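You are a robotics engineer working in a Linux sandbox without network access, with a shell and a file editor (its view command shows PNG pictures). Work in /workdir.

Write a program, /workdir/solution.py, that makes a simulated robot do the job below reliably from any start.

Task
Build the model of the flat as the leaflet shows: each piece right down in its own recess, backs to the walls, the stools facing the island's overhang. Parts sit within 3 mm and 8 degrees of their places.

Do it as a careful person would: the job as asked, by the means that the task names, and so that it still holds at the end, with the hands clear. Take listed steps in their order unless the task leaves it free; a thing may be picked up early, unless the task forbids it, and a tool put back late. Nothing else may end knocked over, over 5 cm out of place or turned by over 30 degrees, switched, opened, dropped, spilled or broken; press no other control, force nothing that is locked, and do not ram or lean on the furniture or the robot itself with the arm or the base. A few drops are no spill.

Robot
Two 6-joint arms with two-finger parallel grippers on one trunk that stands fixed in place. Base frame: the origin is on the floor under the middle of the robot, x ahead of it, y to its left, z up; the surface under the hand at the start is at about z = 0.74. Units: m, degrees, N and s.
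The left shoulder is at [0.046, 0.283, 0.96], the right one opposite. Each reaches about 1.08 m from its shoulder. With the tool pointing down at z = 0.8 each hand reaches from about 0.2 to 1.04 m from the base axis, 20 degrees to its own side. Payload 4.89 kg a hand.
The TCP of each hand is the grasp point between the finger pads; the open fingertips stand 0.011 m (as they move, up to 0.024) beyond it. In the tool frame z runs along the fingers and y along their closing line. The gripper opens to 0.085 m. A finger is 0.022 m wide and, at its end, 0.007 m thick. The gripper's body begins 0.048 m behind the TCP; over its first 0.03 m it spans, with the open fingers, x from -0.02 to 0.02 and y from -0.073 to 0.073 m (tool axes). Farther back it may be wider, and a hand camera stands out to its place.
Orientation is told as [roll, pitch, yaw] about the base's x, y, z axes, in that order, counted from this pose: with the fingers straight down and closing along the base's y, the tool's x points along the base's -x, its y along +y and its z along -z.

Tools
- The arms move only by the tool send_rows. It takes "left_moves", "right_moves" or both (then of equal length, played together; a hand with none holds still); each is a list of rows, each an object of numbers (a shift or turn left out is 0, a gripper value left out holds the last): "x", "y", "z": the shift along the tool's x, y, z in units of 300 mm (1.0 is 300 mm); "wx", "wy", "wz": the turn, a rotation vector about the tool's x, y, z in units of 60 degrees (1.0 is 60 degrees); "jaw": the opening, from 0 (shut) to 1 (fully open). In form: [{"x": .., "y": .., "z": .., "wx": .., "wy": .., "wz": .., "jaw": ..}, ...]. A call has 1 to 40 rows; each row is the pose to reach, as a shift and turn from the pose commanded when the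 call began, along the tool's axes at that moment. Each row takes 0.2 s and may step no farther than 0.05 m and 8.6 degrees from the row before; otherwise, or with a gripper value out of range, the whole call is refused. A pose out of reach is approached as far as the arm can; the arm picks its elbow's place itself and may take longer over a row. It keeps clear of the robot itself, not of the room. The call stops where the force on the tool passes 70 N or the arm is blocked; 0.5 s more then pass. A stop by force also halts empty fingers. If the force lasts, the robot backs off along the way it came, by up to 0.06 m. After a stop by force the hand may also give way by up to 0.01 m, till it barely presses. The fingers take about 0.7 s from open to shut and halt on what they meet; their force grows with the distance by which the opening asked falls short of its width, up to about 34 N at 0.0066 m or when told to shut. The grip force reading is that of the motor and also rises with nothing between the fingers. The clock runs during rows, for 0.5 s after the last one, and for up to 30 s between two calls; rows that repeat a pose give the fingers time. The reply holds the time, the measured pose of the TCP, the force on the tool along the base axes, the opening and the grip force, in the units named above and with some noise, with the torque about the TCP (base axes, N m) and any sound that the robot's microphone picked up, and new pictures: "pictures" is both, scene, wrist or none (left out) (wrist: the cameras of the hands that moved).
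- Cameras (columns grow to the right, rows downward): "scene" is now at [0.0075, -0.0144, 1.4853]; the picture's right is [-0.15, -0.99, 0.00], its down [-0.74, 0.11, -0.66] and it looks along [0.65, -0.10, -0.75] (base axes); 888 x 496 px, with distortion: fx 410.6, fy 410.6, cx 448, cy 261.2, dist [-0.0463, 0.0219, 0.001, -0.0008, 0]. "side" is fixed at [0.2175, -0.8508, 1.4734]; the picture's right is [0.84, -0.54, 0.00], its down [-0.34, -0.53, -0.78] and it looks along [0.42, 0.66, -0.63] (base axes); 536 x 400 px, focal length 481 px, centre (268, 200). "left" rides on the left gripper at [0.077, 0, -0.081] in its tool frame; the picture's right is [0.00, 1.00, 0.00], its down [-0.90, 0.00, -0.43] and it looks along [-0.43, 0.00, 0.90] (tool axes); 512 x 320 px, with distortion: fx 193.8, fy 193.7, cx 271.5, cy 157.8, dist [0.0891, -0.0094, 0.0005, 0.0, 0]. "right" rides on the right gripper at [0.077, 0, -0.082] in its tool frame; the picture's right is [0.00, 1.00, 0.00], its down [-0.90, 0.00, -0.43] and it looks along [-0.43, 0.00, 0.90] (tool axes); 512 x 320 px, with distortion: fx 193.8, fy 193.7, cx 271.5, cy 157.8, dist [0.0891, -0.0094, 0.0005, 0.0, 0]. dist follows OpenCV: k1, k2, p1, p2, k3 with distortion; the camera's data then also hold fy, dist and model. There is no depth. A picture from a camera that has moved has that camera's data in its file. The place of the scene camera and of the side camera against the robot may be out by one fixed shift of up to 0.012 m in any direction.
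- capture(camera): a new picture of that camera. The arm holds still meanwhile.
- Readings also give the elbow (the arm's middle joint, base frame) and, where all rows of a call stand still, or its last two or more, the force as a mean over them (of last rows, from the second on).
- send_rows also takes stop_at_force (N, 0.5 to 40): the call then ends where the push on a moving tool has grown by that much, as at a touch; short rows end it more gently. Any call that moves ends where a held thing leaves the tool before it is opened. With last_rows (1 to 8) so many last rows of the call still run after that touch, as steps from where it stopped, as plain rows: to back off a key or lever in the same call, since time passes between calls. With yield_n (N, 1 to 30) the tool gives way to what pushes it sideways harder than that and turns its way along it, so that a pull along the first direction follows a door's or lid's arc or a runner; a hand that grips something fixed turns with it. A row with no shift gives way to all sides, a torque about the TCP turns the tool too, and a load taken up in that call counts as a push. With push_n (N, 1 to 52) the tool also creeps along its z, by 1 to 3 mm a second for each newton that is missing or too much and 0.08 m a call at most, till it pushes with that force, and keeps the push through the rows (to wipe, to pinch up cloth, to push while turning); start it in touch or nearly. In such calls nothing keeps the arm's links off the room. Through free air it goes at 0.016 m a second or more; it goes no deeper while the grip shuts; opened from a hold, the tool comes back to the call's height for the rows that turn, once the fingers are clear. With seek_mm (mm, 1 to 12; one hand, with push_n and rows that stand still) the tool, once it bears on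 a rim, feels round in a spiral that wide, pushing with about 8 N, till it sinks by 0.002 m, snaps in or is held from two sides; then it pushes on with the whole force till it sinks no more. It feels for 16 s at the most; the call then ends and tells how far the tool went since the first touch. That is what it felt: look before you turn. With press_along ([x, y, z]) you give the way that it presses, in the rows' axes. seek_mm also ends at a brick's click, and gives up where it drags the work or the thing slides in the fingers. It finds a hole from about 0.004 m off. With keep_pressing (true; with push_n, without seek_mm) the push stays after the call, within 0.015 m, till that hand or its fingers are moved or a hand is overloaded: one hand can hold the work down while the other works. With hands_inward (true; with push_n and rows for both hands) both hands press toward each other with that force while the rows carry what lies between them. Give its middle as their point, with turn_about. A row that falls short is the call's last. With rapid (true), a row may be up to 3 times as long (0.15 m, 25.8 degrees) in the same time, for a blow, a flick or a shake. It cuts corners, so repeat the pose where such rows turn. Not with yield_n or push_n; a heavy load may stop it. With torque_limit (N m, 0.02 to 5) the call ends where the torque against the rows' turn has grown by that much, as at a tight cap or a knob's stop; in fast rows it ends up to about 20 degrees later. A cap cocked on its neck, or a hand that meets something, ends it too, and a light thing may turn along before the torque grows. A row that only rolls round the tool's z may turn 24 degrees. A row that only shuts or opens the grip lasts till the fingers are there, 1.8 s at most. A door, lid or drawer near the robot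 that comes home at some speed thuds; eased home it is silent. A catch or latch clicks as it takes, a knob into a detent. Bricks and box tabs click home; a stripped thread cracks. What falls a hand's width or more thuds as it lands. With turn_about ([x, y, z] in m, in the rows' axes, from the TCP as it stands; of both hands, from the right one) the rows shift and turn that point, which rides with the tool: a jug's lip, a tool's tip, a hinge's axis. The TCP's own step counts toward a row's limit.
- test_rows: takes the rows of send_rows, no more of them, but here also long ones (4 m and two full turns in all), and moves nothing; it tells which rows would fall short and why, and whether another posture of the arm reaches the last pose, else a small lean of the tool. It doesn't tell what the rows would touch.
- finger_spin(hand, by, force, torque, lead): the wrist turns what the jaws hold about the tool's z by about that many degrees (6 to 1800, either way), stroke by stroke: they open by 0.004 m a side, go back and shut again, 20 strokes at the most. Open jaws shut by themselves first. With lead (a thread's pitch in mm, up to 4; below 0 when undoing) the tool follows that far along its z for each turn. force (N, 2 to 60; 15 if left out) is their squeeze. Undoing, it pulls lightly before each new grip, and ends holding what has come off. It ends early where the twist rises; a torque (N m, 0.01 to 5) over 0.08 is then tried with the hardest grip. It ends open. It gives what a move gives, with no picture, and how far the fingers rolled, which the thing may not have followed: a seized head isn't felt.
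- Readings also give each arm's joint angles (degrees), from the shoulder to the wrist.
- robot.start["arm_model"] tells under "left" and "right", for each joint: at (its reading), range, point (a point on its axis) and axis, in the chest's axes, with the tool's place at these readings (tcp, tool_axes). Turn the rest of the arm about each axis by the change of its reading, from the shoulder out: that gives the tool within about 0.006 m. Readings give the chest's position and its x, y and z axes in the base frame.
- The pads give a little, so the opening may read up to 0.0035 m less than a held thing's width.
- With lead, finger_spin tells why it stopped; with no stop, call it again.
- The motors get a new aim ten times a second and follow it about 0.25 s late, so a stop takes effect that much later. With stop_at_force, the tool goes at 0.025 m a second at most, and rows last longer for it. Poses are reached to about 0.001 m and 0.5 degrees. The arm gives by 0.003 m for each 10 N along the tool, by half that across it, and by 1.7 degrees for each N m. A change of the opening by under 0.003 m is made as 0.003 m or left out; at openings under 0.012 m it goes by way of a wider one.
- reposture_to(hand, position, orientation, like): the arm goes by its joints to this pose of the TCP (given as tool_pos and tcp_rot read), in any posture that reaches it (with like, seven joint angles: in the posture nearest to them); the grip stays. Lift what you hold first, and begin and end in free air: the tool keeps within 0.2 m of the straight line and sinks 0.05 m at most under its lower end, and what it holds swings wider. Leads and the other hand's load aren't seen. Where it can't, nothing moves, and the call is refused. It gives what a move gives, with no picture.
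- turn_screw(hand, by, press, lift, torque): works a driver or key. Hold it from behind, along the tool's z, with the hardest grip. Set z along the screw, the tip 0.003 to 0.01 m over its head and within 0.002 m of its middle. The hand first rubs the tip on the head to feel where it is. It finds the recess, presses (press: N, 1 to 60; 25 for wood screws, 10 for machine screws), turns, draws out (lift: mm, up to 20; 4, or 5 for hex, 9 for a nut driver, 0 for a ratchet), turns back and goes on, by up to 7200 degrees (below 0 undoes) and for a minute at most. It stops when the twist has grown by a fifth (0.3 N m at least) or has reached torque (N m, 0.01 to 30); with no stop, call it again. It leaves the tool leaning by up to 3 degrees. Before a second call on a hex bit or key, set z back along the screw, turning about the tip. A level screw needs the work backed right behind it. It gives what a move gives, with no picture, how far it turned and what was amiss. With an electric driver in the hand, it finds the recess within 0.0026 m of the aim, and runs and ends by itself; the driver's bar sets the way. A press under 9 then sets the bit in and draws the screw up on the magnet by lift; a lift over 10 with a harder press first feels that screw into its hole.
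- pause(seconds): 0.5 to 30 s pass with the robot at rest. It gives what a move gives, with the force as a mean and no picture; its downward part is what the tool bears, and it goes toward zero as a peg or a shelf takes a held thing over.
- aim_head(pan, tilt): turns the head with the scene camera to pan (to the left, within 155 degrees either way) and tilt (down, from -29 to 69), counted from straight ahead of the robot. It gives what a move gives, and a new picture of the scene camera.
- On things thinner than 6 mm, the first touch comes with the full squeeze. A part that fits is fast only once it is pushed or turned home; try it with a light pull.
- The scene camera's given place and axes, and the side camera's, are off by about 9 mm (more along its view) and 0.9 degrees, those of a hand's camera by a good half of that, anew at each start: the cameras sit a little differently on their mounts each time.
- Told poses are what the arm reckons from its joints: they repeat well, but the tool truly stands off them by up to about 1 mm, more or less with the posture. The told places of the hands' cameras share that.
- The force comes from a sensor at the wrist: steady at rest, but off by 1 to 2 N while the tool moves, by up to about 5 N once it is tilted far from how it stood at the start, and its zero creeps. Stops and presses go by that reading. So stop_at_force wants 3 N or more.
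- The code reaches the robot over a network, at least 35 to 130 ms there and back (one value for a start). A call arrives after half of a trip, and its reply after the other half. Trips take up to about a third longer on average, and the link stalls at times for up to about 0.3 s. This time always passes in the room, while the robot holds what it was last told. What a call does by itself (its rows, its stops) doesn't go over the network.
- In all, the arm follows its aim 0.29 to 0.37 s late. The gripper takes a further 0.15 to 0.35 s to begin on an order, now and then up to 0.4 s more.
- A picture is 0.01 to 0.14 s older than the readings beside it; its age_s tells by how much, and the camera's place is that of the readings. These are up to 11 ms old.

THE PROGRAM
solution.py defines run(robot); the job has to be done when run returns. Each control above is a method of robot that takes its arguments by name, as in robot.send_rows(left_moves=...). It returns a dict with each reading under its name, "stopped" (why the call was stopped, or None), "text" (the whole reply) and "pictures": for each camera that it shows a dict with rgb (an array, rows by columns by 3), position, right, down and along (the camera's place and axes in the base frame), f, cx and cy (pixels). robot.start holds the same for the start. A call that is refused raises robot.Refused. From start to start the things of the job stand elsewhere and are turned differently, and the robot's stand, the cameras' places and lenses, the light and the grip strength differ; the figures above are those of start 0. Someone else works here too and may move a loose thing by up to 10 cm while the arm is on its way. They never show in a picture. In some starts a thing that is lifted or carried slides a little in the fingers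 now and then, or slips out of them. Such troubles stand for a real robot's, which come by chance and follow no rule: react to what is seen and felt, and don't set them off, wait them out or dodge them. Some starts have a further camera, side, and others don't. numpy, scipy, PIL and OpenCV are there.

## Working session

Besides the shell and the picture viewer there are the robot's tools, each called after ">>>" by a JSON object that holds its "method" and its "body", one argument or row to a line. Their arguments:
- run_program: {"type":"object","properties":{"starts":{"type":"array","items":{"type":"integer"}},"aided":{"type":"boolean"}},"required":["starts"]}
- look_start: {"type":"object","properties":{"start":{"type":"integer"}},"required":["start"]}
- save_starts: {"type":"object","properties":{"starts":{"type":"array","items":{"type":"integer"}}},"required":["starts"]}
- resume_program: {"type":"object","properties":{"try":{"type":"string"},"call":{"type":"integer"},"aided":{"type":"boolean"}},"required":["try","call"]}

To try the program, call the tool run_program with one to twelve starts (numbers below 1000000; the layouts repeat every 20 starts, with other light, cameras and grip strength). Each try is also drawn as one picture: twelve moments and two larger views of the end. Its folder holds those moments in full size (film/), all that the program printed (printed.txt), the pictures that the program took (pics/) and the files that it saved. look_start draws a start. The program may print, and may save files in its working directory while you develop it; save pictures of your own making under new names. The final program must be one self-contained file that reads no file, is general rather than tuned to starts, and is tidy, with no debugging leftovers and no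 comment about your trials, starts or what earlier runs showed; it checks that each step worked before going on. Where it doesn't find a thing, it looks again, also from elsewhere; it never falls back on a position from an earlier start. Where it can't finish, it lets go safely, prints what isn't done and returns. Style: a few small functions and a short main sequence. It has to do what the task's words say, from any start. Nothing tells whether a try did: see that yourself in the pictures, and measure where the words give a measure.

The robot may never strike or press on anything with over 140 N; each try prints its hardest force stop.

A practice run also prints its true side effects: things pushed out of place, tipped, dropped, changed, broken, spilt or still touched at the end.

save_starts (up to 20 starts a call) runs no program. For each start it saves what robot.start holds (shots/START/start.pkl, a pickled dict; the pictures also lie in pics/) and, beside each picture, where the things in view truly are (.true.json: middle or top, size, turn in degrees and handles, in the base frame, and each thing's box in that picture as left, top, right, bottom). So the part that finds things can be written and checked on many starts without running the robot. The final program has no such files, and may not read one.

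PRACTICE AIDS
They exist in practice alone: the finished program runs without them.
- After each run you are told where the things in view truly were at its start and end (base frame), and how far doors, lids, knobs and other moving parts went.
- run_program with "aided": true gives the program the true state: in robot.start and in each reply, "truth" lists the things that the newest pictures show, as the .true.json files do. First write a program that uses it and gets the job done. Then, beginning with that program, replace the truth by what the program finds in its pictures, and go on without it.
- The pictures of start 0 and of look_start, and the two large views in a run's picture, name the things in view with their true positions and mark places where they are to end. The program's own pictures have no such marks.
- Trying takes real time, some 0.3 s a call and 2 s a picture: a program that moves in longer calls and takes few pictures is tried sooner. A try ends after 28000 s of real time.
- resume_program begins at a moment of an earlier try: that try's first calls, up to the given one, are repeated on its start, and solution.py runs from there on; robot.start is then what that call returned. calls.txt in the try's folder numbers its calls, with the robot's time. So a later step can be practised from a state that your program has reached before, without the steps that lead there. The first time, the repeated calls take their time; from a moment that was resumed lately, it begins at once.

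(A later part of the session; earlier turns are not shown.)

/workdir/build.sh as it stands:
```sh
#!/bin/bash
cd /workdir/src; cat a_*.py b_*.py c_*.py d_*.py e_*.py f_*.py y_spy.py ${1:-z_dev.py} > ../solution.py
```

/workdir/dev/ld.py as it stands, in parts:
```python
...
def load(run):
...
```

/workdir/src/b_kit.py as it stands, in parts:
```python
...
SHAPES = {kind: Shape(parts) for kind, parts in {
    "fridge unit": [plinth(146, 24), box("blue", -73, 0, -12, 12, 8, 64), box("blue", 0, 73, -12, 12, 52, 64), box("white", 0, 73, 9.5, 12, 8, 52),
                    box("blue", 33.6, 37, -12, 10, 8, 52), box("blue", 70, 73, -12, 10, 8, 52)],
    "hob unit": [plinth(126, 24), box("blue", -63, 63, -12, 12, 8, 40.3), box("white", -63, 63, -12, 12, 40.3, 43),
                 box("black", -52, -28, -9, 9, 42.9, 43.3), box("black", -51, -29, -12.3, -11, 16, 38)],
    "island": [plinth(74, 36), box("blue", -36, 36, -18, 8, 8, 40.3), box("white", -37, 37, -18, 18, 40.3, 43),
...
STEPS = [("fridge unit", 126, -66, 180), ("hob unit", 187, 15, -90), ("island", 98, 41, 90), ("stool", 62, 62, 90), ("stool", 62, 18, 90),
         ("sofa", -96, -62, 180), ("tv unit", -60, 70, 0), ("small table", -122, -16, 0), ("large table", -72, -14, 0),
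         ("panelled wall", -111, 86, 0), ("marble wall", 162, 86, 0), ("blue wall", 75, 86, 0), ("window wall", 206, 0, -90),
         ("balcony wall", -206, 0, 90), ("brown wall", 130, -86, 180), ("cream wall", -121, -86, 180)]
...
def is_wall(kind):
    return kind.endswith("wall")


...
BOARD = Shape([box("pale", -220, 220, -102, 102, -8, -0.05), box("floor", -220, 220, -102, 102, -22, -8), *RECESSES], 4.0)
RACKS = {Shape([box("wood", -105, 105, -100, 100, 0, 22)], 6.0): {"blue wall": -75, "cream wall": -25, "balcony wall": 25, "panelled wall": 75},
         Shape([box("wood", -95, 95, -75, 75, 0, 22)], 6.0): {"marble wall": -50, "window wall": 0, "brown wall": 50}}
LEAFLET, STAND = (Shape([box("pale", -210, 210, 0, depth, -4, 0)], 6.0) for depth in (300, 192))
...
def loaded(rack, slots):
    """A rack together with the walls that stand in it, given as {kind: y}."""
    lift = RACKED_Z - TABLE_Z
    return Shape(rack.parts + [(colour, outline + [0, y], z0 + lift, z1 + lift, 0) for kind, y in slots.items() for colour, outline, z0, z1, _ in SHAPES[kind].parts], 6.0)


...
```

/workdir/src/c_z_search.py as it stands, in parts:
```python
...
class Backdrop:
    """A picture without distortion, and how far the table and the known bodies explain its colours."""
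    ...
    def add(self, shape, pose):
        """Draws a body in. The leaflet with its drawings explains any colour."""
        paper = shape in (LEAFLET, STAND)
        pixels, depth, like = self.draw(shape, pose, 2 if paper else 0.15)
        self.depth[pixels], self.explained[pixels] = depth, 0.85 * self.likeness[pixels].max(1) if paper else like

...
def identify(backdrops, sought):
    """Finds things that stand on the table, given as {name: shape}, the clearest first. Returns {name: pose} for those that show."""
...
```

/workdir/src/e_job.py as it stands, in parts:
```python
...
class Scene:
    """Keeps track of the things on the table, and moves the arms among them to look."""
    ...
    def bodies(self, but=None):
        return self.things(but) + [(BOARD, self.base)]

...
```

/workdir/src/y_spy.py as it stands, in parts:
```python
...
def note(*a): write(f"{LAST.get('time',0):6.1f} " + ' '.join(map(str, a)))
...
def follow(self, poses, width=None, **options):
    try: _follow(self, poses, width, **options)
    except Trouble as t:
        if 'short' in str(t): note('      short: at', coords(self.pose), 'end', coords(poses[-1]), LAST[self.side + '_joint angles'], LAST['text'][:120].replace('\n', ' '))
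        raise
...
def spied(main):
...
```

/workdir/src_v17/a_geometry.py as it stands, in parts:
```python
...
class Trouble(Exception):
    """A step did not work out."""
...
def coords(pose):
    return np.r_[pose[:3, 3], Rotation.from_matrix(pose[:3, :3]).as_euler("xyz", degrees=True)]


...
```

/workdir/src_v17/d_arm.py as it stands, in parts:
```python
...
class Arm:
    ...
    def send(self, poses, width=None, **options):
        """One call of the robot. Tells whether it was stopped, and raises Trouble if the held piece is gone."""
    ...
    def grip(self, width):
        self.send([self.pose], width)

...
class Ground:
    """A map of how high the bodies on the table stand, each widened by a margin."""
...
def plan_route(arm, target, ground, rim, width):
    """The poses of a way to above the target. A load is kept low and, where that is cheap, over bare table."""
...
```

```bash
cd /workdir; cat > src/z_drop.py <<'E'
DEV = np.random.default_rng()
_travel, _build, PLAN = Scene.travel, build, {}
def travel(self, arm, target, width=None, hold=2):
    if arm.piece and PLAN.get('left', 0) > 0 and DEV.random() < PLAN['p']:
        PLAN['left'] -= 1; PLAN['p'] = 0.15
        poses = plan_route(arm, target, Ground(self.bodies(arm.piece), 8), self.rim, arm.width); k = int(DEV.integers(0, len(poses)))
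        arm.follow(poses[:k]); w = arm.width; piece = arm.piece; arm.piece = None
        arm.send((poses[k:] + poses[-1:] * 3)[:3], w + 7)
        piece.pose = arm.pose @ arm.held; note('DROP', piece.kind, coords(piece.pose), k, len(poses))
        arm.grip(w + 12)
        raise Trouble('dropped')
    _travel(self, arm, target, width, hold)
Scene.travel = travel
SEEN = set()
def build(scene, piece):
    first = id(piece) not in SEEN; SEEN.add(id(piece))
    if first: PLAN.update(left=2, p=0.55 if is_wall(piece.kind) else 0.25)
    _build(scene, piece)
    if first: note('RESULT', piece.kind, piece.placed)
run = spied(run)
E
./build.sh z_drop.py; dev/go <<'E'
import resource
L,view,E,B=load('018_start19'); lf=pickle.load(open('runs/018_start19/leaflet.pkl','rb'))
print(resource.getrusage(0).ru_maxrss//1024); V=[view(i) for i in range(9,24)]; t=time.process_time()
bd=[Backdrop(v,[(BOARD,B['right']),(LEAFLET,lf)]) for v in V]; print(resource.getrusage(0).ru_maxrss//1024, time.process_time()-t)
sought={i:SHAPES[s[0]] for i,s in enumerate(STEPS[:9])}; sought.update({r:loaded(r,s) for r,s in RACKS.items()})
f=identify(bd,sought); print(len(f),resource.getrusage(0).ru_maxrss//1024, time.process_time()-t)
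E
du -sh runs/018_start19/log.pks
```

```text
170
402 4.716063472
11 402 18.043369066
86M	runs/018_start19/log.pks
```

>>> {"method": "run_program", "body": {
  "starts": [12,14,18,26,27,31,33,35,23],
  "aided": true
}}

```text
start 12: the program ran to its end; ended at 2777 s after 1200 calls; force stops 0; side effects: none; picture: runs/019_start12/film.png
truly, at the start (base frame, m): model base middle [0.565, -0.159, 0.751], turned -89.0 degrees; model hob unit middle [0.45, -0.48, 0.761], turned 123.0 degrees; model fridge unit middle [0.329, -0.417, 0.772], turned -75.0 degrees; model island middle [0.356, -0.093, 0.768], turned -115.0 degrees; model stool middle [0.372, -0.18, 0.762], turned 170.0 degrees; model stool middle [0.416, 0.023, 0.762], turned 16.0 degrees; model tv unit middle [0.414, 0.351, 0.761], turned 57.0 degrees; model sofa middle [0.402, 0.208, 0.758], turned 93.0 degrees; large model table middle [0.325, -0.231, 0.752], turned 120.0 degrees; small model table middle [0.412, 0.066, 0.754], turned 171.0 degrees; model balcony wall middle [0.708, 0.211, 0.792], turned -97.0 degrees; model window wall middle [0.59, -0.544, 0.792], turned -91.0 degrees; panelled model wall middle [0.757, 0.205, 0.792], turned -97.0 degrees; blue model wall middle [0.608, 0.223, 0.792], turned -97.0 degrees; marble model wall middle [0.54, -0.543, 0.792], turned -91.0 degrees; cream model wall middle [0.658, 0.217, 0.792], turned -97.0 degrees
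truly, at the end (base frame, m): model base middle [0.566, -0.159, 0.751], turned -88.0 degrees; model hob unit middle [0.585, -0.346, 0.775], turned -178.0 degrees; model fridge unit middle [0.503, -0.288, 0.786], turned 91.0 degrees; model island middle [0.609, -0.256, 0.782], turned 1.0 degrees; model stool middle [0.629, -0.22, 0.776], turned 2.0 degrees; model stool middle [0.585, -0.221, 0.776], turned 2.0 degrees; model tv unit middle [0.634, -0.097, 0.775], turned -88.0 degrees; model sofa middle [0.501, -0.066, 0.772], turned 92.0 degrees; large model table middle [0.549, -0.088, 0.766], turned -179.0 degrees; small model table middle [0.547, -0.037, 0.768], turned 92.0 degrees; model balcony wall middle [0.559, 0.046, 0.794], turned 2.0 degrees; model window wall middle [0.571, -0.366, 0.794], turned 2.0 degrees; panelled model wall middle [0.649, -0.047, 0.794], turned -88.0 degrees; blue model wall middle [0.653, -0.232, 0.794], turned -88.0 degrees; marble model wall middle [0.656, -0.319, 0.794], turned -88.0 degrees; cream model wall middle [0.476, -0.04, 0.794], turned -88.0 degrees
All pieces sit in their recesses.
cpu 397 MB 326 troubles 19

start 14: the program ran to its end; ended at 1544 s after 742 calls; force stops 0; side effects: none; picture: runs/019_start14/film.png
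truly, at the start (base frame, m): model base middle [0.572, -0.146, 0.751], turned -91.0 degrees; model hob unit middle [0.399, -0.29, 0.761], turned -70.0 degrees; model fridge unit middle [0.393, -0.412, 0.772], turned 175.0 degrees; model island middle [0.383, -0.173, 0.768], turned -12.0 degrees; model stool middle [0.395, -0.094, 0.762], turned 121.0 degrees; model stool middle [0.325, -0.078, 0.762], turned 27.0 degrees; model tv unit middle [0.418, 0.374, 0.761], turned -170.0 degrees; model sofa middle [0.382, 0.192, 0.758], turned 29.0 degrees; large model table middle [0.395, -0.02, 0.752], turned 33.0 degrees; small model table middle [0.406, 0.263, 0.754], turned -174.0 degrees; model balcony wall middle [0.647, 0.23, 0.792], turned -102.0 degrees; model window wall middle [0.571, -0.51, 0.792], turned -84.0 degrees; panelled model wall middle [0.696, 0.22, 0.792], turned -102.0 degrees; blue model wall middle [0.549, 0.251, 0.792], turned -102.0 degrees; marble model wall middle [0.521, -0.515, 0.792], turned -84.0 degrees; cream model wall middle [0.598, 0.241, 0.792], turned -102.0 degrees
truly, at the end (base frame, m): model base middle [0.572, -0.145, 0.751], turned -91.0 degrees; model hob unit middle [0.584, -0.333, 0.775], turned 180.0 degrees; model fridge unit middle [0.504, -0.27, 0.786], turned 90.0 degrees; model island middle [0.611, -0.243, 0.782], turned -1.0 degrees; model stool middle [0.633, -0.208, 0.776], turned -1.0 degrees; model stool middle [0.589, -0.207, 0.776], turned -1.0 degrees; model tv unit middle [0.643, -0.086, 0.775], turned -90.0 degrees; model sofa middle [0.511, -0.049, 0.772], turned 90.0 degrees; large model table middle [0.559, -0.073, 0.766], turned -1.0 degrees; small model table middle [0.558, -0.023, 0.768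], turned 87.0 degrees; model balcony wall middle [0.575, 0.061, 0.794], turned 180.0 degrees; model window wall middle [0.569, -0.351, 0.794], turned 0.0 degrees; panelled model wall middle [0.659, -0.035, 0.794], turned 89.0 degrees; blue model wall middle [0.657, -0.222, 0.794], turned -91.0 degrees; marble model wall middle [0.656, -0.308, 0.794], turned -90.0 degrees; cream model wall middle [0.487, -0.024, 0.794], turned -91.0 degrees
All pieces sit in their recesses.
cpu 219 MB 352 troubles 7

start 18: the program ran to its end; ended at 1990 s after 871 calls; force stops 0; side effects: none; picture: runs/019_start18/film.png
truly, at the start (base frame, m): model base middle [0.618, -0.141, 0.751], turned -91.0 degrees; model hob unit middle [0.445, -0.468, 0.761], turned -176.0 degrees; model fridge unit middle [0.498, -0.615, 0.772], turned -95.0 degrees; model island middle [0.414, -0.163, 0.768], turned 12.0 degrees; model stool middle [0.481, -0.146, 0.762], turned -56.0 degrees; model stool middle [0.435, 0.009, 0.762], turned 70.0 degrees; model tv unit middle [0.444, 0.065, 0.761], turned -17.0 degrees; model sofa middle [0.503, 0.141, 0.758], turned -10.0 degrees; large model table middle [0.496, 0.364, 0.752], turned -43.0 degrees; small model table middle [0.465, -0.22, 0.754], turned -57.0 degrees; model balcony wall middle [0.708, 0.206, 0.792], turned -91.0 degrees; model window wall middle [0.749, -0.498, 0.792], turned -121.0 degrees; panelled model wall middle [0.758, 0.205, 0.792], turned -91.0 degrees; blue model wall middle [0.608, 0.207, 0.792], turned -91.0 degrees; marble model wall middle [0.706, -0.472, 0.792], turned -121.0 degrees; cream model wall middle [0.658, 0.206, 0.792], turned -91.0 degrees
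truly, at the end (base frame, m): model base middle [0.617, -0.141, 0.751], turned -91.0 degrees; model hob unit middle [0.63, -0.329, 0.775], turned 179.0 degrees; model fridge unit middle [0.55, -0.267, 0.786], turned 89.0 degrees; model island middle [0.657, -0.239, 0.782], turned -1.0 degrees; model stool middle [0.634, -0.203, 0.776], turned -1.0 degrees; model stool middle [0.679, -0.204, 0.776], turned -1.0 degrees; model tv unit middle [0.688, -0.082, 0.775], turned -90.0 degrees; model sofa middle [0.556, -0.045, 0.772], turned 89.0 degrees; large model table middle [0.603, -0.069, 0.766], turned 179.0 degrees; small model table middle [0.603, -0.019, 0.768], turned 1.0 degrees; model balcony wall middle [0.619, 0.065, 0.794], turned 179.0 degrees; model window wall middle [0.614, -0.347, 0.794], turned 179.0 degrees; panelled model wall middle [0.704, -0.032, 0.794], turned 89.0 degrees; blue model wall middle [0.702, -0.218, 0.794], turned -91.0 degrees; marble model wall middle [0.702, -0.304, 0.794], turned -90.0 degrees; cream model wall middle [0.532, -0.02, 0.794], turned 89.0 degrees
All pieces sit in their recesses.
cpu 251 MB 315 troubles 9

start 26: the program ran to its end; ended at 2306 s after 989 calls; force stops 0; side effects: none; picture: runs/019_start26/film.png
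truly, at the start (base frame, m): model base middle [0.673, -0.099, 0.751], turned -87.0 degrees; model hob unit middle [0.489, -0.321, 0.761], turned -75.0 degrees; model fridge unit middle [0.523, -0.55, 0.772], turned 10.0 degrees; model island middle [0.49, -0.14, 0.768], turned -99.0 degrees; model stool middle [0.468, -0.038, 0.762], turned -88.0 degrees; model stool middle [0.495, 0.061, 0.762], turned -88.0 degrees; model tv unit middle [0.548, 0.342, 0.761], turned -147.0 degrees; model sofa middle [0.501, 0.158, 0.758], turned 111.0 degrees; large model table middle [0.448, 0.034, 0.752], turned 117.0 degrees; small model table middle [0.505, -0.217, 0.754], turned 155.0 degrees; model balcony wall middle [0.797, 0.298, 0.792], turned -64.0 degrees; model window wall middle [0.705, -0.48, 0.792], turned -86.0 degrees; panelled model wall middle [0.842, 0.32, 0.792], turned -64.0 degrees; blue model wall middle [0.707, 0.254, 0.792], turned -64.0 degrees; marble model wall middle [0.655, -0.484, 0.792], turned -86.0 degrees; cream model wall middle [0.752, 0.276, 0.792], turned -64.0 degrees
truly, at the end (base frame, m): model base middle [0.673, -0.099, 0.751], turned -87.0 degrees; model hob unit middle [0.696, -0.285, 0.775], turned -177.0 degrees; model fridge unit middle [0.613, -0.228, 0.786], turned 93.0 degrees; model island middle [0.718, -0.195, 0.782], turned 3.0 degrees; model stool middle [0.693, -0.16, 0.776], turned 3.0 degrees; model stool middle [0.737, -0.158, 0.776], turned 3.0 degrees; model tv unit middle [0.73, -0.036, 0.774], turned -87.0 degrees; model sofa middle [0.607, -0.006, 0.772], turned 93.0 degrees; large model table middle [0.655, -0.027, 0.766], turned 93.0 degrees; small model table middle [0.651, 0.023, 0.768], turned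 92.0 degrees; model balcony wall middle [0.663, 0.107, 0.794], turned 3.0 degrees; model window wall middle [0.682, -0.305, 0.794], turned 3.0 degrees; panelled model wall middle [0.754, 0.016, 0.794], turned 93.0 degrees; blue model wall middle [0.763, -0.17, 0.794], turned -87.0 degrees; marble model wall middle [0.766, -0.256, 0.794], turned -87.0 degrees; cream model wall middle [0.581, 0.018, 0.794], turned -87.0 degrees
All pieces sit in their recesses.
cpu 315 MB 333 troubles 10

start 27: the program ran to its end; ended at 1691 s after 695 calls; force stops 0; side effects: none; picture: runs/019_start27/film.png
truly, at the start (base frame, m): model base middle [0.531, -0.146, 0.751], turned -91.0 degrees; model hob unit middle [0.265, -0.138, 0.761], turned -79.0 degrees; model fridge unit middle [0.429, -0.554, 0.772], turned 67.0 degrees; model island middle [0.372, -0.163, 0.768], turned -87.0 degrees; model stool middle [0.373, -0.041, 0.762], turned -25.0 degrees; model stool middle [0.322, 0.022, 0.762], turned -136.0 degrees; model tv unit middle [0.399, 0.384, 0.761], turned 0.0 degrees; model sofa middle [0.261, 0.086, 0.758], turned -90.0 degrees; large model table middle [0.373, 0.181, 0.752], turned -93.0 degrees; small model table middle [0.374, -0.355, 0.754], turned 104.0 degrees; model balcony wall middle [0.611, 0.234, 0.792], turned -98.0 degrees; model window wall middle [0.603, -0.507, 0.792], turned -98.0 degrees; panelled model wall middle [0.66, 0.227, 0.792], turned -98.0 degrees; blue model wall middle [0.512, 0.247, 0.792], turned -98.0 degrees; marble model wall middle [0.553, -0.5, 0.792], turned -98.0 degrees; cream model wall middle [0.561, 0.24, 0.792], turned -98.0 degrees
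truly, at the end (base frame, m): model base middle [0.523, -0.144, 0.751], turned -89.0 degrees; model hob unit middle [0.541, -0.331, 0.775], turned -179.0 degrees; model fridge unit middle [0.459, -0.271, 0.786], turned 91.0 degrees; model island middle [0.565, -0.241, 0.782], turned 1.0 degrees; model stool middle [0.542, -0.206, 0.776], turned 0.0 degrees; model stool middle [0.586, -0.205, 0.776], turned 1.0 degrees; model tv unit middle [0.592, -0.083, 0.775], turned -89.0 degrees; model sofa middle [0.261, 0.086, 0.758], turned -90.0 degrees; large model table middle [0.508, -0.073, 0.766], turned -89.0 degrees; small model table middle [0.334, -0.001, 0.751], turned -108.0 degrees; model balcony wall middle [0.519, 0.062, 0.794], turned -179.0 degrees; model window wall middle [0.526, -0.35, 0.794], turned 1.0 degrees; panelled model wall middle [0.606, -0.032, 0.794], turned -89.0 degrees; blue model wall middle [0.61, -0.218, 0.794], turned -89.0 degrees; marble model wall middle [0.612, -0.304, 0.794], turned -89.0 degrees; cream model wall middle [0.434, -0.025, 0.794], turned -89.0 degrees
Not in place: sofa
cpu 361 MB 399 troubles 20

start 31: the program ran to its end; ended at 1253 s after 607 calls; force stops 0; side effects: none; picture: runs/019_start31/film.png
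truly, at the start (base frame, m): model base middle [0.623, -0.291, 0.751], turned -91.0 degrees; model hob unit middle [0.422, -0.475, 0.761], turned -170.0 degrees; model fridge unit middle [0.469, -0.602, 0.772], turned -58.0 degrees; model island middle [0.455, -0.366, 0.768], turned -72.0 degrees; model stool middle [0.464, -0.199, 0.762], turned -55.0 degrees; model stool middle [0.464, -0.265, 0.762], turned 52.0 degrees; model tv unit middle [0.49, 0.0, 0.761], turned 106.0 degrees; model sofa middle [0.408, -0.106, 0.758], turned 43.0 degrees; large model table middle [0.787, -0.029, 0.752], turned -153.0 degrees; small model table middle [0.379, -0.284, 0.754], turned -148.0 degrees; model balcony wall middle [0.656, 0.09, 0.792], turned -90.0 degrees; model window wall middle [0.67, -0.682, 0.792], turned -127.0 degrees; panelled model wall middle [0.706, 0.09, 0.792], turned -90.0 degrees; blue model wall middle [0.556, 0.09, 0.792], turned -90.0 degrees; marble model wall middle [0.63, -0.651, 0.792], turned -127.0 degrees; cream model wall middle [0.606, 0.09, 0.792], turned -90.0 degrees
truly, at the end (base frame, m): model base middle [0.623, -0.291, 0.751], turned -91.0 degrees; model hob unit middle [0.635, -0.479, 0.775], turned 179.0 degrees; model fridge unit middle [0.555, -0.417, 0.786], turned 89.0 degrees; model island middle [0.662, -0.389, 0.782], turned -1.0 degrees; model stool middle [0.639, -0.353, 0.776], turned -1.0 degrees; model stool middle [0.683, -0.354, 0.776], turned 0.0 degrees; model tv unit middle [0.694, -0.232, 0.775], turned -91.0 degrees; model sofa middle [0.561, -0.195, 0.772], turned 89.0 degrees; large model table middle [0.61, -0.219, 0.766], turned -91.0 degrees; small model table middle [0.608, -0.169, 0.768],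 turned -91.0 degrees; model balcony wall middle [0.624, -0.086, 0.794], turned 179.0 degrees; model window wall middle [0.62, -0.497, 0.794], turned 180.0 degrees; panelled model wall middle [0.71, -0.182, 0.794], turned -91.0 degrees; blue model wall middle [0.708, -0.367, 0.794], turned -91.0 degrees; marble model wall middle [0.707, -0.454, 0.794], turned 89.0 degrees; cream model wall middle [0.538, -0.169, 0.794], turned -91.0 degrees
All pieces sit in their recesses.
cpu 156 MB 367 troubles 4

start 33: the program ran to its end; ended at 1874 s after 843 calls; force stops 0; side effects: none; picture: runs/019_start33/film.png
truly, at the start (base frame, m): model base middle [0.563, -0.089, 0.751], turned -90.0 degrees; model hob unit middle [0.342, -0.242, 0.761], turned 109.0 degrees; model fridge unit middle [0.424, -0.443, 0.772], turned -92.0 degrees; model island middle [0.363, -0.083, 0.768], turned 99.0 degrees; model stool middle [0.421, -0.143, 0.762], turned -118.0 degrees; model stool middle [0.416, -0.039, 0.762], turned -73.0 degrees; model tv unit middle [0.455, 0.333, 0.761], turned 31.0 degrees; model sofa middle [0.338, 0.31, 0.758], turned -53.0 degrees; large model table middle [0.396, 0.167, 0.752], turned -174.0 degrees; small model table middle [0.388, 0.006, 0.754], turned -87.0 degrees; model balcony wall middle [0.65, 0.291, 0.792], turned -86.0 degrees; model window wall middle [0.623, -0.434, 0.792], turned -80.0 degrees; panelled model wall middle [0.7, 0.294, 0.792], turned -86.0 degrees; blue model wall middle [0.55, 0.284, 0.792], turned -86.0 degrees; marble model wall middle [0.573, -0.443, 0.792], turned -80.0 degrees; cream model wall middle [0.6, 0.287, 0.792], turned -86.0 degrees
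truly, at the end (base frame, m): model base middle [0.563, -0.089, 0.751], turned -90.0 degrees; model hob unit middle [0.579, -0.276, 0.775], turned -179.0 degrees; model fridge unit middle [0.498, -0.216, 0.786], turned 90.0 degrees; model island middle [0.604, -0.186, 0.782], turned 0.0 degrees; model stool middle [0.581, -0.151, 0.776], turned 1.0 degrees; model stool middle [0.625, -0.151, 0.776], turned 0.0 degrees; model tv unit middle [0.633, -0.028, 0.775], turned -89.0 degrees; model sofa middle [0.5, 0.006, 0.772], turned 90.0 degrees; large model table middle [0.549, -0.017, 0.766], turned 90.0 degrees; small model table middle [0.546, 0.033, 0.768], turned -180.0 degrees; model balcony wall middle [0.561, 0.117, 0.794], turned -180.0 degrees; model window wall middle [0.564, -0.295, 0.794], turned 1.0 degrees; panelled model wall middle [0.649, 0.023, 0.794], turned -90.0 degrees; blue model wall middle [0.65, -0.163, 0.794], turned -90.0 degrees; marble model wall middle [0.65, -0.251, 0.794], turned 90.0 degrees; cream model wall middle [0.476, 0.032, 0.794], turned -90.0 degrees
All pieces sit in their recesses.
cpu 274 MB 324 troubles 8

start 35: the program ran to its end; ended at 1389 s after 667 calls; force stops 0; side effects: none; picture: runs/019_start35/film.png
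truly, at the start (base frame, m): model base middle [0.663, -0.199, 0.751], turned -86.0 degrees; model hob unit middle [0.459, -0.402, 0.761], turned -171.0 degrees; model fridge unit middle [0.53, -0.571, 0.772], turned -131.0 degrees; model island middle [0.454, -0.301, 0.768], turned -64.0 degrees; model stool middle [0.515, -0.228, 0.762], turned 12.0 degrees; model stool middle [0.492, -0.113, 0.762], turned -33.0 degrees; model tv unit middle [0.448, 0.073, 0.761], turned 92.0 degrees; model sofa middle [0.509, 0.235, 0.758], turned -109.0 degrees; large model table middle [0.52, 0.106, 0.752], turned -1.0 degrees; small model table middle [0.442, -0.112, 0.754], turned 168.0 degrees; model balcony wall middle [0.728, 0.178, 0.792], turned -104.0 degrees; model window wall middle [0.715, -0.557, 0.792], turned -114.0 degrees; panelled model wall middle [0.776, 0.166, 0.792], turned -104.0 degrees; blue model wall middle [0.63, 0.202, 0.792], turned -104.0 degrees; marble model wall middle [0.669, -0.537, 0.792], turned -114.0 degrees; cream model wall middle [0.679, 0.19, 0.792], turned -104.0 degrees
truly, at the end (base frame, m): model base middle [0.663, -0.199, 0.751], turned -87.0 degrees; model hob unit middle [0.689, -0.384, 0.775], turned -177.0 degrees; model fridge unit middle [0.604, -0.328, 0.786], turned 93.0 degrees; model island middle [0.709, -0.294, 0.782], turned 3.0 degrees; model stool middle [0.728, -0.257, 0.776], turned 3.0 degrees; model stool middle [0.684, -0.259, 0.776], turned 3.0 degrees; model tv unit middle [0.729, -0.134, 0.775], turned -87.0 degrees; model sofa middle [0.595, -0.106, 0.772], turned 93.0 degrees; large model table middle [0.645, -0.128, 0.766], turned 94.0 degrees; small model table middle [0.64, -0.078, 0.768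], turned -85.0 degrees; model balcony wall middle [0.65, 0.007, 0.794], turned -177.0 degrees; model window wall middle [0.675, -0.404, 0.794], turned 3.0 degrees; panelled model wall middle [0.742, -0.083, 0.794], turned -87.0 degrees; blue model wall middle [0.753, -0.268, 0.794], turned 94.0 degrees; marble model wall middle [0.758, -0.355, 0.794], turned 94.0 degrees; cream model wall middle [0.57, -0.083, 0.794], turned -86.0 degrees
All pieces sit in their recesses.
cpu 185 MB 389 troubles 5

start 23: the program ran to its end; ended at 1952 s after 907 calls; force stops 0; side effects: none; picture: runs/019_start23/film.png
truly, at the start (base frame, m): model base middle [0.645, -0.306, 0.751], turned -91.0 degrees; model hob unit middle [0.555, -0.647, 0.761], turned -45.0 degrees; model fridge unit middle [0.516, -0.744, 0.772], turned 2.0 degrees; model island middle [0.501, -0.292, 0.768], turned -94.0 degrees; model stool middle [0.476, -0.156, 0.762], turned 86.0 degrees; model stool middle [0.441, -0.266, 0.762], turned 175.0 degrees; model tv unit middle [0.511, 0.112, 0.761], turned 1.0 degrees; model sofa middle [0.466, -0.022, 0.758], turned -112.0 degrees; large model table middle [0.544, 0.052, 0.752], turned 58.0 degrees; small model table middle [0.435, -0.112, 0.754], turned -30.0 degrees; model balcony wall middle [0.752, 0.078, 0.792], turned -123.0 degrees; model window wall middle [0.722, -0.667, 0.792], turned -91.0 degrees; panelled model wall middle [0.794, 0.051, 0.792], turned -123.0 degrees; blue model wall middle [0.667, 0.132, 0.792], turned -123.0 degrees; marble model wall middle [0.672, -0.666, 0.792], turned -91.0 degrees; cream model wall middle [0.709, 0.105, 0.792], turned -123.0 degrees
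truly, at the end (base frame, m): model base middle [0.645, -0.306, 0.751], turned -91.0 degrees; model hob unit middle [0.657, -0.493, 0.775], turned 179.0 degrees; model fridge unit middle [0.576, -0.431, 0.786], turned 89.0 degrees; model island middle [0.683, -0.405, 0.782], turned -1.0 degrees; model stool middle [0.661, -0.368, 0.776], turned -1.0 degrees; model stool middle [0.705, -0.369, 0.776], turned -1.0 degrees; model tv unit middle [0.716, -0.248, 0.775], turned -91.0 degrees; model sofa middle [0.587, -0.209, 0.776], turned 90.0 degrees; large model table middle [0.633, -0.234, 0.766], turned 89.0 degrees; small model table middle [0.632, -0.184, 0.768], turned -90.0 degrees; model balcony wall middle [0.649, -0.1, 0.794], turned 179.0 degrees; model window wall middle [0.64, -0.512, 0.794], turned -1.0 degrees; panelled model wall middle [0.733, -0.198, 0.794], turned -91.0 degrees; blue model wall middle [0.729, -0.383, 0.794], turned 89.0 degrees; marble model wall middle [0.728, -0.47, 0.794], turned -91.0 degrees; cream model wall middle [0.561, -0.184, 0.794], turned -91.0 degrees
All pieces sit in their recesses.
cpu 272 MB 371 troubles 12
```

```bash
cd /workdir; ls; ls src dev; wc -l src/*; ls runs 2>/dev/null | tail -20
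```

```text
build.sh
dev
pics
runs
shots
solution.py
src
src_v14
src_v15
src_v16
src_v17
start0
view
dev:
ba.py
ba0.pkl
cal.py
cal7.pkl
colours.pkl
core0.py
core1.py
cs.py
dims.py
elev.py
ev.py
exp1.py
explore_lib.py
fake.py
geo.py
go
ld.py
lg.py
nt
show.py
sub.py
t1.py
t2.py
t3.py
tr.py
v.py
vis.py
w3.py
w4.py
w5.py
w6.py

src:
a_geometry.py
b_kit.py
c_a_vision.py
c_z_search.py
d_arm.py
e_job.py
f_main.py
y_spy.py
z_dev.py
z_drop.py
z_probe.py
  178 src/a_geometry.py
  114 src/b_kit.py
  167 src/c_a_vision.py
  285 src/c_z_search.py
  190 src/d_arm.py
  588 src/e_job.py
   19 src/f_main.py
   55 src/y_spy.py
    1 src/z_dev.py
   20 src/z_drop.py
   22 src/z_probe.py
 1639 total
017_start0
018_start12
018_start14
018_start15
018_start16
018_start18
018_start19
018_start21
018_start24
018_start26
018_start27
019_start12
019_start14
019_start18
019_start23
019_start26
019_start27
019_start31
019_start33
019_start35
```

```bash
cd /workdir; cat src/a_geometry.py src/b_kit.py
```

```text
"""Builds the model flat. Lengths are in mm, angles in degrees, poses are 4x4 matrices in the robot's base frame."""
from contextlib import suppress
from dataclasses import dataclass
from functools import cached_property
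from itertools import product

import cv2
import numpy as np
from numpy.linalg import inv, norm
from scipy.spatial import ConvexHull
from scipy.spatial.transform import Rotation

RANDOM = np.random.default_rng(0)


class Trouble(Exception):
    """A step did not work out."""


class Lost(Trouble):
    """A piece is nowhere to be seen."""


# ---------------------------------------------------------------- geometry

def frame(x=0.0, y=0.0, z=0.0, roll=0.0, pitch=0.0, yaw=0.0):
    """A pose from its coordinates; arrays of coordinates give a stack of poses."""
    values = np.stack(np.broadcast_arrays(x, y, z, roll, pitch, yaw), -1).astype(float)
    pose = np.tile(np.eye(4), values.shape[:-1] + (1, 1))
    pose[..., :3, :3] = Rotation.from_euler("xyz", values[..., 3:].reshape(-1, 3), degrees=True).as_matrix().reshape(pose[..., :3, :3].shape)
    pose[..., :3, 3] = values[..., :3]
    return pose


def coords(pose):
    return np.r_[pose[:3, 3], Rotation.from_matrix(pose[:3, :3]).as_euler("xyz", degrees=True)]


def carry(pose, points):
    moved = np.atleast_2d(points) @ np.swapaxes(pose[..., :3, :3], -1, -2) + pose[..., None, :3, 3]
    return moved if np.ndim(points) > 1 else moved[..., 0, :]


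def unit(v):
    return v / np.maximum(norm(v, axis=-1, keepdims=True), 1e-9)


def tilt(pose):
    return np.degrees(np.arccos(np.clip(pose[..., 2, 2], -1, 1)))


def at_height(pose, z):
    return frame(z=z - pose[..., 2, 3]) @ pose


def span(low, high, step):
    return np.arange(low, high + step / 2, step)


def wrap(angle):
    return (angle + 180) % 360 - 180


def grid(*axes):
    return np.stack(np.meshgrid(*axes, indexing="ij"), -1).reshape(-1, len(axes))


def in_parts(function, items, size):
    """Applies the function to so many items at a time, which keeps the arrays small."""
    return np.concatenate([function(part) for part in np.array_split(items, 1 + len(items) // size)])


def spaced(length, step):
    n = max(1, round(length / step))
    return (np.arange(n) + 0.5) / n


def box(colour, x0, x1, y0, y1, z0, z1, radius=0.0):
    return colour, np.array([[x0, y0], [x1, y0], [x1, y1], [x0, y1]], float), z0, z1, radius


def disc(colour, radius, z0, z1):
    a = np.arange(24) * np.pi / 12
    return colour, radius * np.c_[np.cos(a), np.sin(a)], z0, z1, 0.0


def bounds(parts):
    return np.array([[np.r_[outline.min(0), z0], np.r_[outline.max(0), z1]] for _, outline, z0, z1, _ in parts])


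DIRECTIONS = frame(0, 0, 0, 0, np.degrees(np.arccos(1 - 2 * spaced(200, 1))), 137.5 * np.arange(200))[:, :3, 2]


class Shape:
    """A body made of upright convex prisms, with sample points along its edges."""

    def __init__(self, parts, step=2.0):
        self.parts = parts
        planes, self.first, edges = [], [], []
        up = np.array([0.0, 0, 1])
        for colour, outline, z0, z1, radius in parts:
            ring = np.c_[outline, np.zeros(len(outline))]
            out = np.cross(unit(np.roll(ring, -1, 0) - ring), up)
            self.first.append(len(planes))
            planes += [np.r_[n, n @ p] for n, p in zip(out, ring)] + [np.r_[up, z1], np.r_[-up, -z0]]
            for a, b, n, before in zip(ring, np.roll(ring, -1, 0), out, np.roll(out, 1, 0)):
                lines = [(a + z1 * up, b + z1 * up, n, up), (a + z0 * up, b + z0 * up, n, -up), (a + z0 * up, a + z1 * up, n, before)]
                trim = radius + 0.75 if len(ring) == 4 else 0
                for p, q, n1, n2 in lines[:0 if colour == "glass" else 1 if z1 - z0 < 0.5 else 3 if len(ring) == 4 else 2]:
                    length, along = norm(q - p) - 2 * trim, unit(q - p)
                    if length > 0.5:
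                        t = trim + length * spaced(length, step if length > 10 else step / 2)[:, None]
                        edges.append(np.c_[p + t * along - radius * (n1 + n2), np.tile(np.r_[along, n1, n2, radius, length / len(t)], (len(t), 1))])
        self.planes, self.edges = np.array(planes), np.vstack(edges)
        self.shrink = np.repeat([0.15 + 0.3 * p[4] for p in parts], np.diff(self.first + [len(planes)]))
        self.bounds = bounds(parts)
        self.low, self.high = self.bounds[:, 0].min(0), self.bounds[:, 1].max(0)
        self.middle, self.corners = (self.low + self.high) / 2, grid(*zip(self.low, self.high))

    @cached_property
    def skin(self):
        """Samples of the surface: their homogeneous points as columns, their colours, and the area that each shows toward each of DIRECTIONS."""
        size, faces = self.high - self.low, []
        step = np.sqrt(size @ np.roll(size, 1) / 300)
        for (colour, outline, *_), (low, high) in zip(self.parts, self.bounds):
            for axis, side in product(range(3), (0, 1)):
                shares = grid(*([side] if i == axis else spaced(high[i] - low[i], step) for i in range(3)))
                normal, area = np.eye(3)[axis] * (2 * side - 1), np.prod(np.delete(high - low, axis)) / len(shares)
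                if len(outline) > 4:
                    shares[:, :2] = 0.5 + (shares[:, :2] - 0.5) * np.sqrt(1 - 2 * (shares[:, 1::-1] - 0.5) ** 2)
                if area > step ** 2 / 40:
                    faces += [(at + 0.03 * normal, list(COLOURS).index(colour), area * normal) for at in low + shares * (high - low)]
        at, colour, area = map(np.array, zip(*faces))
        shown = np.array([np.maximum(area @ way, 0) * ~self.hides(at, at + 1000 * way, 0.15) for way in DIRECTIONS])
        keep = shown.any(0)
        return np.float32(np.insert(at[keep], 3, 1, 1).T), np.int32(colour[keep]), np.float32(shown[:, keep])

    def entries(self, starts, ends, grow=0.0):
        """For each line from start to end and each part, the share of the line after which it enters the part; 2 where it misses."""
        normals, offsets = self.planes[:, :3].T.astype(np.float32), (self.planes[:, 3] - self.shrink + grow).astype(np.float32)

        def shares(lines):
            a, b = lines[:, :3] @ normals - offsets, lines[:, 3:] @ normals - offsets
            t = a / np.where(a == b, 1e-9, a - b)
            enter = np.maximum.reduceat(np.where(a > 0, np.where(b > 0, 2, t), 0), self.first, axis=1)
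            leave = np.minimum.reduceat(np.where((a <= 0) & (b > 0), t, 1), self.first, axis=1)
            return np.where(enter < leave, enter, 2)

        return in_parts(shares, np.float32(np.concatenate(np.broadcast_arrays(starts, ends), -1)).reshape(-1, 6), 2000)

    def gap(self, points):
        """About how far each point lies outside the bounding box; negative inside."""
        return np.maximum(self.low - points, points - self.high).max(-1)

    def hides(self, points, eye, grow=0.0):
        return (self.entries(points, eye, grow) < 2).any(1)

    def outline(self, eye):
        """The edge samples that show from the eye: their points, the stretch of edge that each stands for, and whether it is a mere crease."""
        at, along, n1, n2, radius, length = np.split(self.edges, [3, 6, 9, 12, 13], axis=1)
        look = unit(eye - at)
        facing = ((n1 * look).sum(1) > 0).astype(int) + ((n2 * look).sum(1) > 0)
        side = unit(np.cross(along, look))
        at = at + radius * side * np.sign((side * (n1 + n2)).sum(1, keepdims=True))
        seen = np.where(radius[:, 0] > 0, facing == 1, facing > 0) & ~self.hides(at, eye)
        return at[seen], (along * length)[seen], facing[seen] == 2


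def cloud(boxes, step):
    """Points that fill the given boxes."""
    return np.vstack([grid(*(np.linspace(a, b, 2 + int((b - a) / step)) for a, b in zip(low, high))) for low, high in boxes])


def clearance(points, bodies):
    """The least gap between the points and (shape, pose) bodies."""
    return min((shape.gap(carry(inv(pose), points)).min() for shape, pose in bodies), default=99.0)


# ---------------------------------------------------------------- the kit and its leaflet

# Colours against the table's, in logarithms: red over green, blue over green and brightness; then how far the first two vary and shade lowers the third.
COLOURS = {"green": (0, 0, 0.1, 0.045, 0.04, 0.9), "pale": (0.21, 0.05, 0.5, 0.035, 0.045, 0.55), "white": (0.19, 0.09, 0.65, 0.04, 0.05, 0.6),
           "blue": (0, 0.28, 0.4, 0.08, 0.06, 0.6), "slate": (-0.15, 0.39, 0.1, 0.15, 0.07, 0.75), "navy": (-0.2, 0.8, -0.6, 0.2, 0.16, 0.8),
           "wood": (0.35, -0.22, 0.2, 0.055, 0.13, 0.7), "taupe": (0.25, -0.02, 0.15, 0.04, 0.055, 0.55), "grey": (0.17, 0.14, 0, 0.035, 0.04, 0.3),
           "black": (0.18, 0.12, -1, 0.1, 0.1, 0.8), "cream": (0.26, -0.1, 0.4, 0.045, 0.08, 0.7), "tan": (0.34, -0.14, 0.1, 0.07, 0.12, 0.7),
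           "floor": (0.38, -0.15, -0.5, 0.12, 0.22, 0.8), "glass": (-0.02, 0.14, 0.35, 0.07, 0.07, 0.6)}


def plinth(length, width):
    return box("wood", -length / 2, length / 2, -width / 2, width / 2, 0, 8)


def legs(half, top):
    return [box("wood", x - 1, x + 1, y - 1, y + 1, 8, top, 0.99) for x in (-half, half) for y in (-half, half)]


def wall(colour, length, *panes):
    glass = [box("glass", -half, half, -4.1, 4.1, low, high) for half, low, high in panes]
    return [box(colour, -length / 2, length / 2, -4, 4, 0, 80), box("grey", 1 - length / 2, length / 2 - 1, -3, 3, 79.8, 80.1), *glass]


# A piece's origin is under its middle, x runs along it and its front faces -y.
SHAPES = {kind: Shape(parts) for kind, parts in {
    "fridge unit": [plinth(146, 24), box("blue", -73, 0, -12, 12, 8, 64), box("blue", 0, 73, -12, 12, 52, 64), box("white", 0, 73, 9.5, 12, 8, 52),
                    box("blue", 33.6, 37, -12, 10, 8, 52), box("blue", 70, 73, -12, 10, 8, 52)],
    "hob unit": [plinth(126, 24), box("blue", -63, 63, -12, 12, 8, 40.3), box("white", -63, 63, -12, 12, 40.3, 43),
                 box("black", -52, -28, -9, 9, 42.9, 43.3), box("black", -51, -29, -12.3, -11, 16, 38)],
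    "island": [plinth(74, 36), box("blue", -36, 36, -18, 8, 8, 40.3), box("white", -37, 37, -18, 18, 40.3, 43),
               box("grey", -21.7, -3.9, -15.3, -2.2, 42.9, 43.3), box("wood", -13, -11, 0, 2, 43, 57, 0.99)],
    "stool": [plinth(18, 18), box("taupe", -8.8, 8.8, -8.8, 8.8, 28, 35, 2), box("taupe", -8.8, 8.8, 5, 9, 34, 44, 1.5), *legs(6, 28)],
    "sofa": [plinth(98, 32), box("navy", -49, 49, -16, 16, 8, 21, 1.5), box("navy", -49, 49, 7, 16, 21, 36, 3), box("navy", -49, -41, -16, 7, 21, 35, 3),
             box("navy", 41, 49, -16, 7, 21, 35, 3), box("navy", -40, 40, -14.5, 7, 21, 25.5, 2)],
    "tv unit": [plinth(70, 16), box("white", -35, 35, -8, 8, 8, 27), box("wood", -28, -22, 0, 6, 27, 43, 2.9)],
    "small table": [plinth(22, 22), disc("white", 11, 26, 29), *legs(6, 26)],
    "large table": [plinth(30, 30), disc("white", 15, 22, 25), *legs(8.7, 22)],
    "panelled wall": wall("white", 198), "marble wall": wall("white", 96, (16, 49, 67)), "blue wall": wall("slate", 70),
    "window wall": wall("white", 158, (20, 49, 72)), "balcony wall": wall("white", 158, (62, 20, 71)),
    "brown wall": wall("tan", 160), "cream wall": wall("cream", 178),
}.items()}
for kind, shape in SHAPES.items():
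    if kind.endswith("wall"):
        shape.edges = shape.edges[shape.edges[:, 2] != 80]  # the rim round the cap is too thin to measure by
CAP = Shape([box("grey", -30, 30, -1.5, 1.5, 79.8, 80.1)])
SIZE = {kind: shape.bounds[0, 1, :2] * 2 for kind, shape in SHAPES.items()}

# The leaflet's steps in order: each piece with the middle of its recess on the base and its turn there.
STEPS = [("fridge unit", 126, -66, 180), ("hob unit", 187, 15, -90), ("island", 98, 41, 90), ("stool", 62, 62, 90), ("stool", 62, 18, 90),
         ("sofa", -96, -62, 180), ("tv unit", -60, 70, 0), ("small table", -122, -16, 0), ("large table", -72, -14, 0),
         ("panelled wall", -111, 86, 0), ("marble wall", 162, 86, 0), ("blue wall", 75, 86, 0), ("window wall", 206, 0, -90),
         ("balcony wall", -206, 0, 90), ("brown wall", 130, -86, 180), ("cream wall", -121, -86, 180)]

# Ways to take a piece from above: the turn of the hand against the piece and the height of the fingertips over its foot.
GRIPS = {"fridge unit": [(0, 40)], "hob unit": [(0, 20)], "island": [(0, 20), (90, 24)], "stool": [(90, 20)], "sofa": [(0, 12)],
         "tv unit": [(0, 12), (90, 12)], "small table": [(0, 13)], "large table": [(0, 12)], "brown wall": [(0, 65.5)]}
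TABLE_Z, BASE_Z, RACKED_Z, RECESS_DEPTH = 740.0, 762.0, 752.0, 8.0


def is_wall(kind):
    return kind.endswith("wall")


def is_table(kind):
    return kind.endswith("table")


def like_turns(kind):
    """The turns about the upright after which a piece is the same again."""
    return (0, 180) if is_wall(kind) else (0, 90, 180, 270) if is_table(kind) else (0,)


def recess(kind, x, y, yaw):
    a, b = (SIZE[kind][::-1] if yaw % 180 else SIZE[kind]) / 2 + 0.4
    return box("floor", x - a, x + a, y - b, y + b, -0.4, 0)


RECESSES = [recess(*step) for step in STEPS]
BASE = Shape([box("pale", -220, 220, -102, 102, -0.45, -0.05), *RECESSES], 4.0)
BOARD = Shape([box("pale", -220, 220, -102, 102, -8, -0.05), box("floor", -220, 220, -102, 102, -22, -8), *RECESSES], 4.0)
RACKS = {Shape([box("wood", -105, 105, -100, 100, 0, 22)], 6.0): {"blue wall": -75, "cream wall": -25, "balcony wall": 25, "panelled wall": 75},
         Shape([box("wood", -95, 95, -75, 75, 0, 22)], 6.0): {"marble wall": -50, "window wall": 0, "brown wall": 50}}
LEAFLET, STAND = (Shape([box("pale", -210, 210, 0, depth, -4, 0)], 6.0) for depth in (300, 192))
LEAFLET_SLOPE = 60.0


def loaded(rack, slots):
    """A rack together with the walls that stand in it, given as {kind: y}."""
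    lift = RACKED_Z - TABLE_Z
    return Shape(rack.parts + [(colour, outline + [0, y], z0 + lift, z1 + lift, 0) for kind, y in slots.items() for colour, outline, z0, z1, _ in SHAPES[kind].parts], 6.0)


def tip_depth(width):
    """How far the fingertips stand beyond the grasp point."""
    return np.sqrt(57.15 ** 2 - (width / 2 - 5.3) ** 2) - 32.4


def hand_parts(width):
    """The fingers and palm in the hand's frame: z points to the wrist, y along the closing line, the camera is at -x."""
    gap, tip = width / 2, -tip_depth(width)
    parts = [box("black", -20, 20, -45, 45, 57, 80)]
    for y0, y1, x, z0, z1 in ((gap, gap + 7, 11, 0, 38), (gap + 6, gap + 13, 7, 2, 36), (gap + 2, gap + 20, 19, 37, 62), (gap / 2 + 6, gap / 2 + 52, 19, 60, 95)):
        parts += [box("black", -x, x, y0, y1, tip + z0, tip + z1), box("black", -x, x, -y1, -y0, tip + z0, tip + z1)]
    return parts


CAMERA_AND_WRIST = [box("black", -112, -40, -45, 45, 64, 130), box("black", -45, 55, -45, 45, 64, 180), box("black", -60, 60, -60, 60, 180, 300)]


def hand_cloud(width):
    """Points that fill the hand with its camera and wrist."""
    return np.vstack([cloud(bounds(hand_parts(width)), 11), cloud(bounds(CAMERA_AND_WRIST), 24)])
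```

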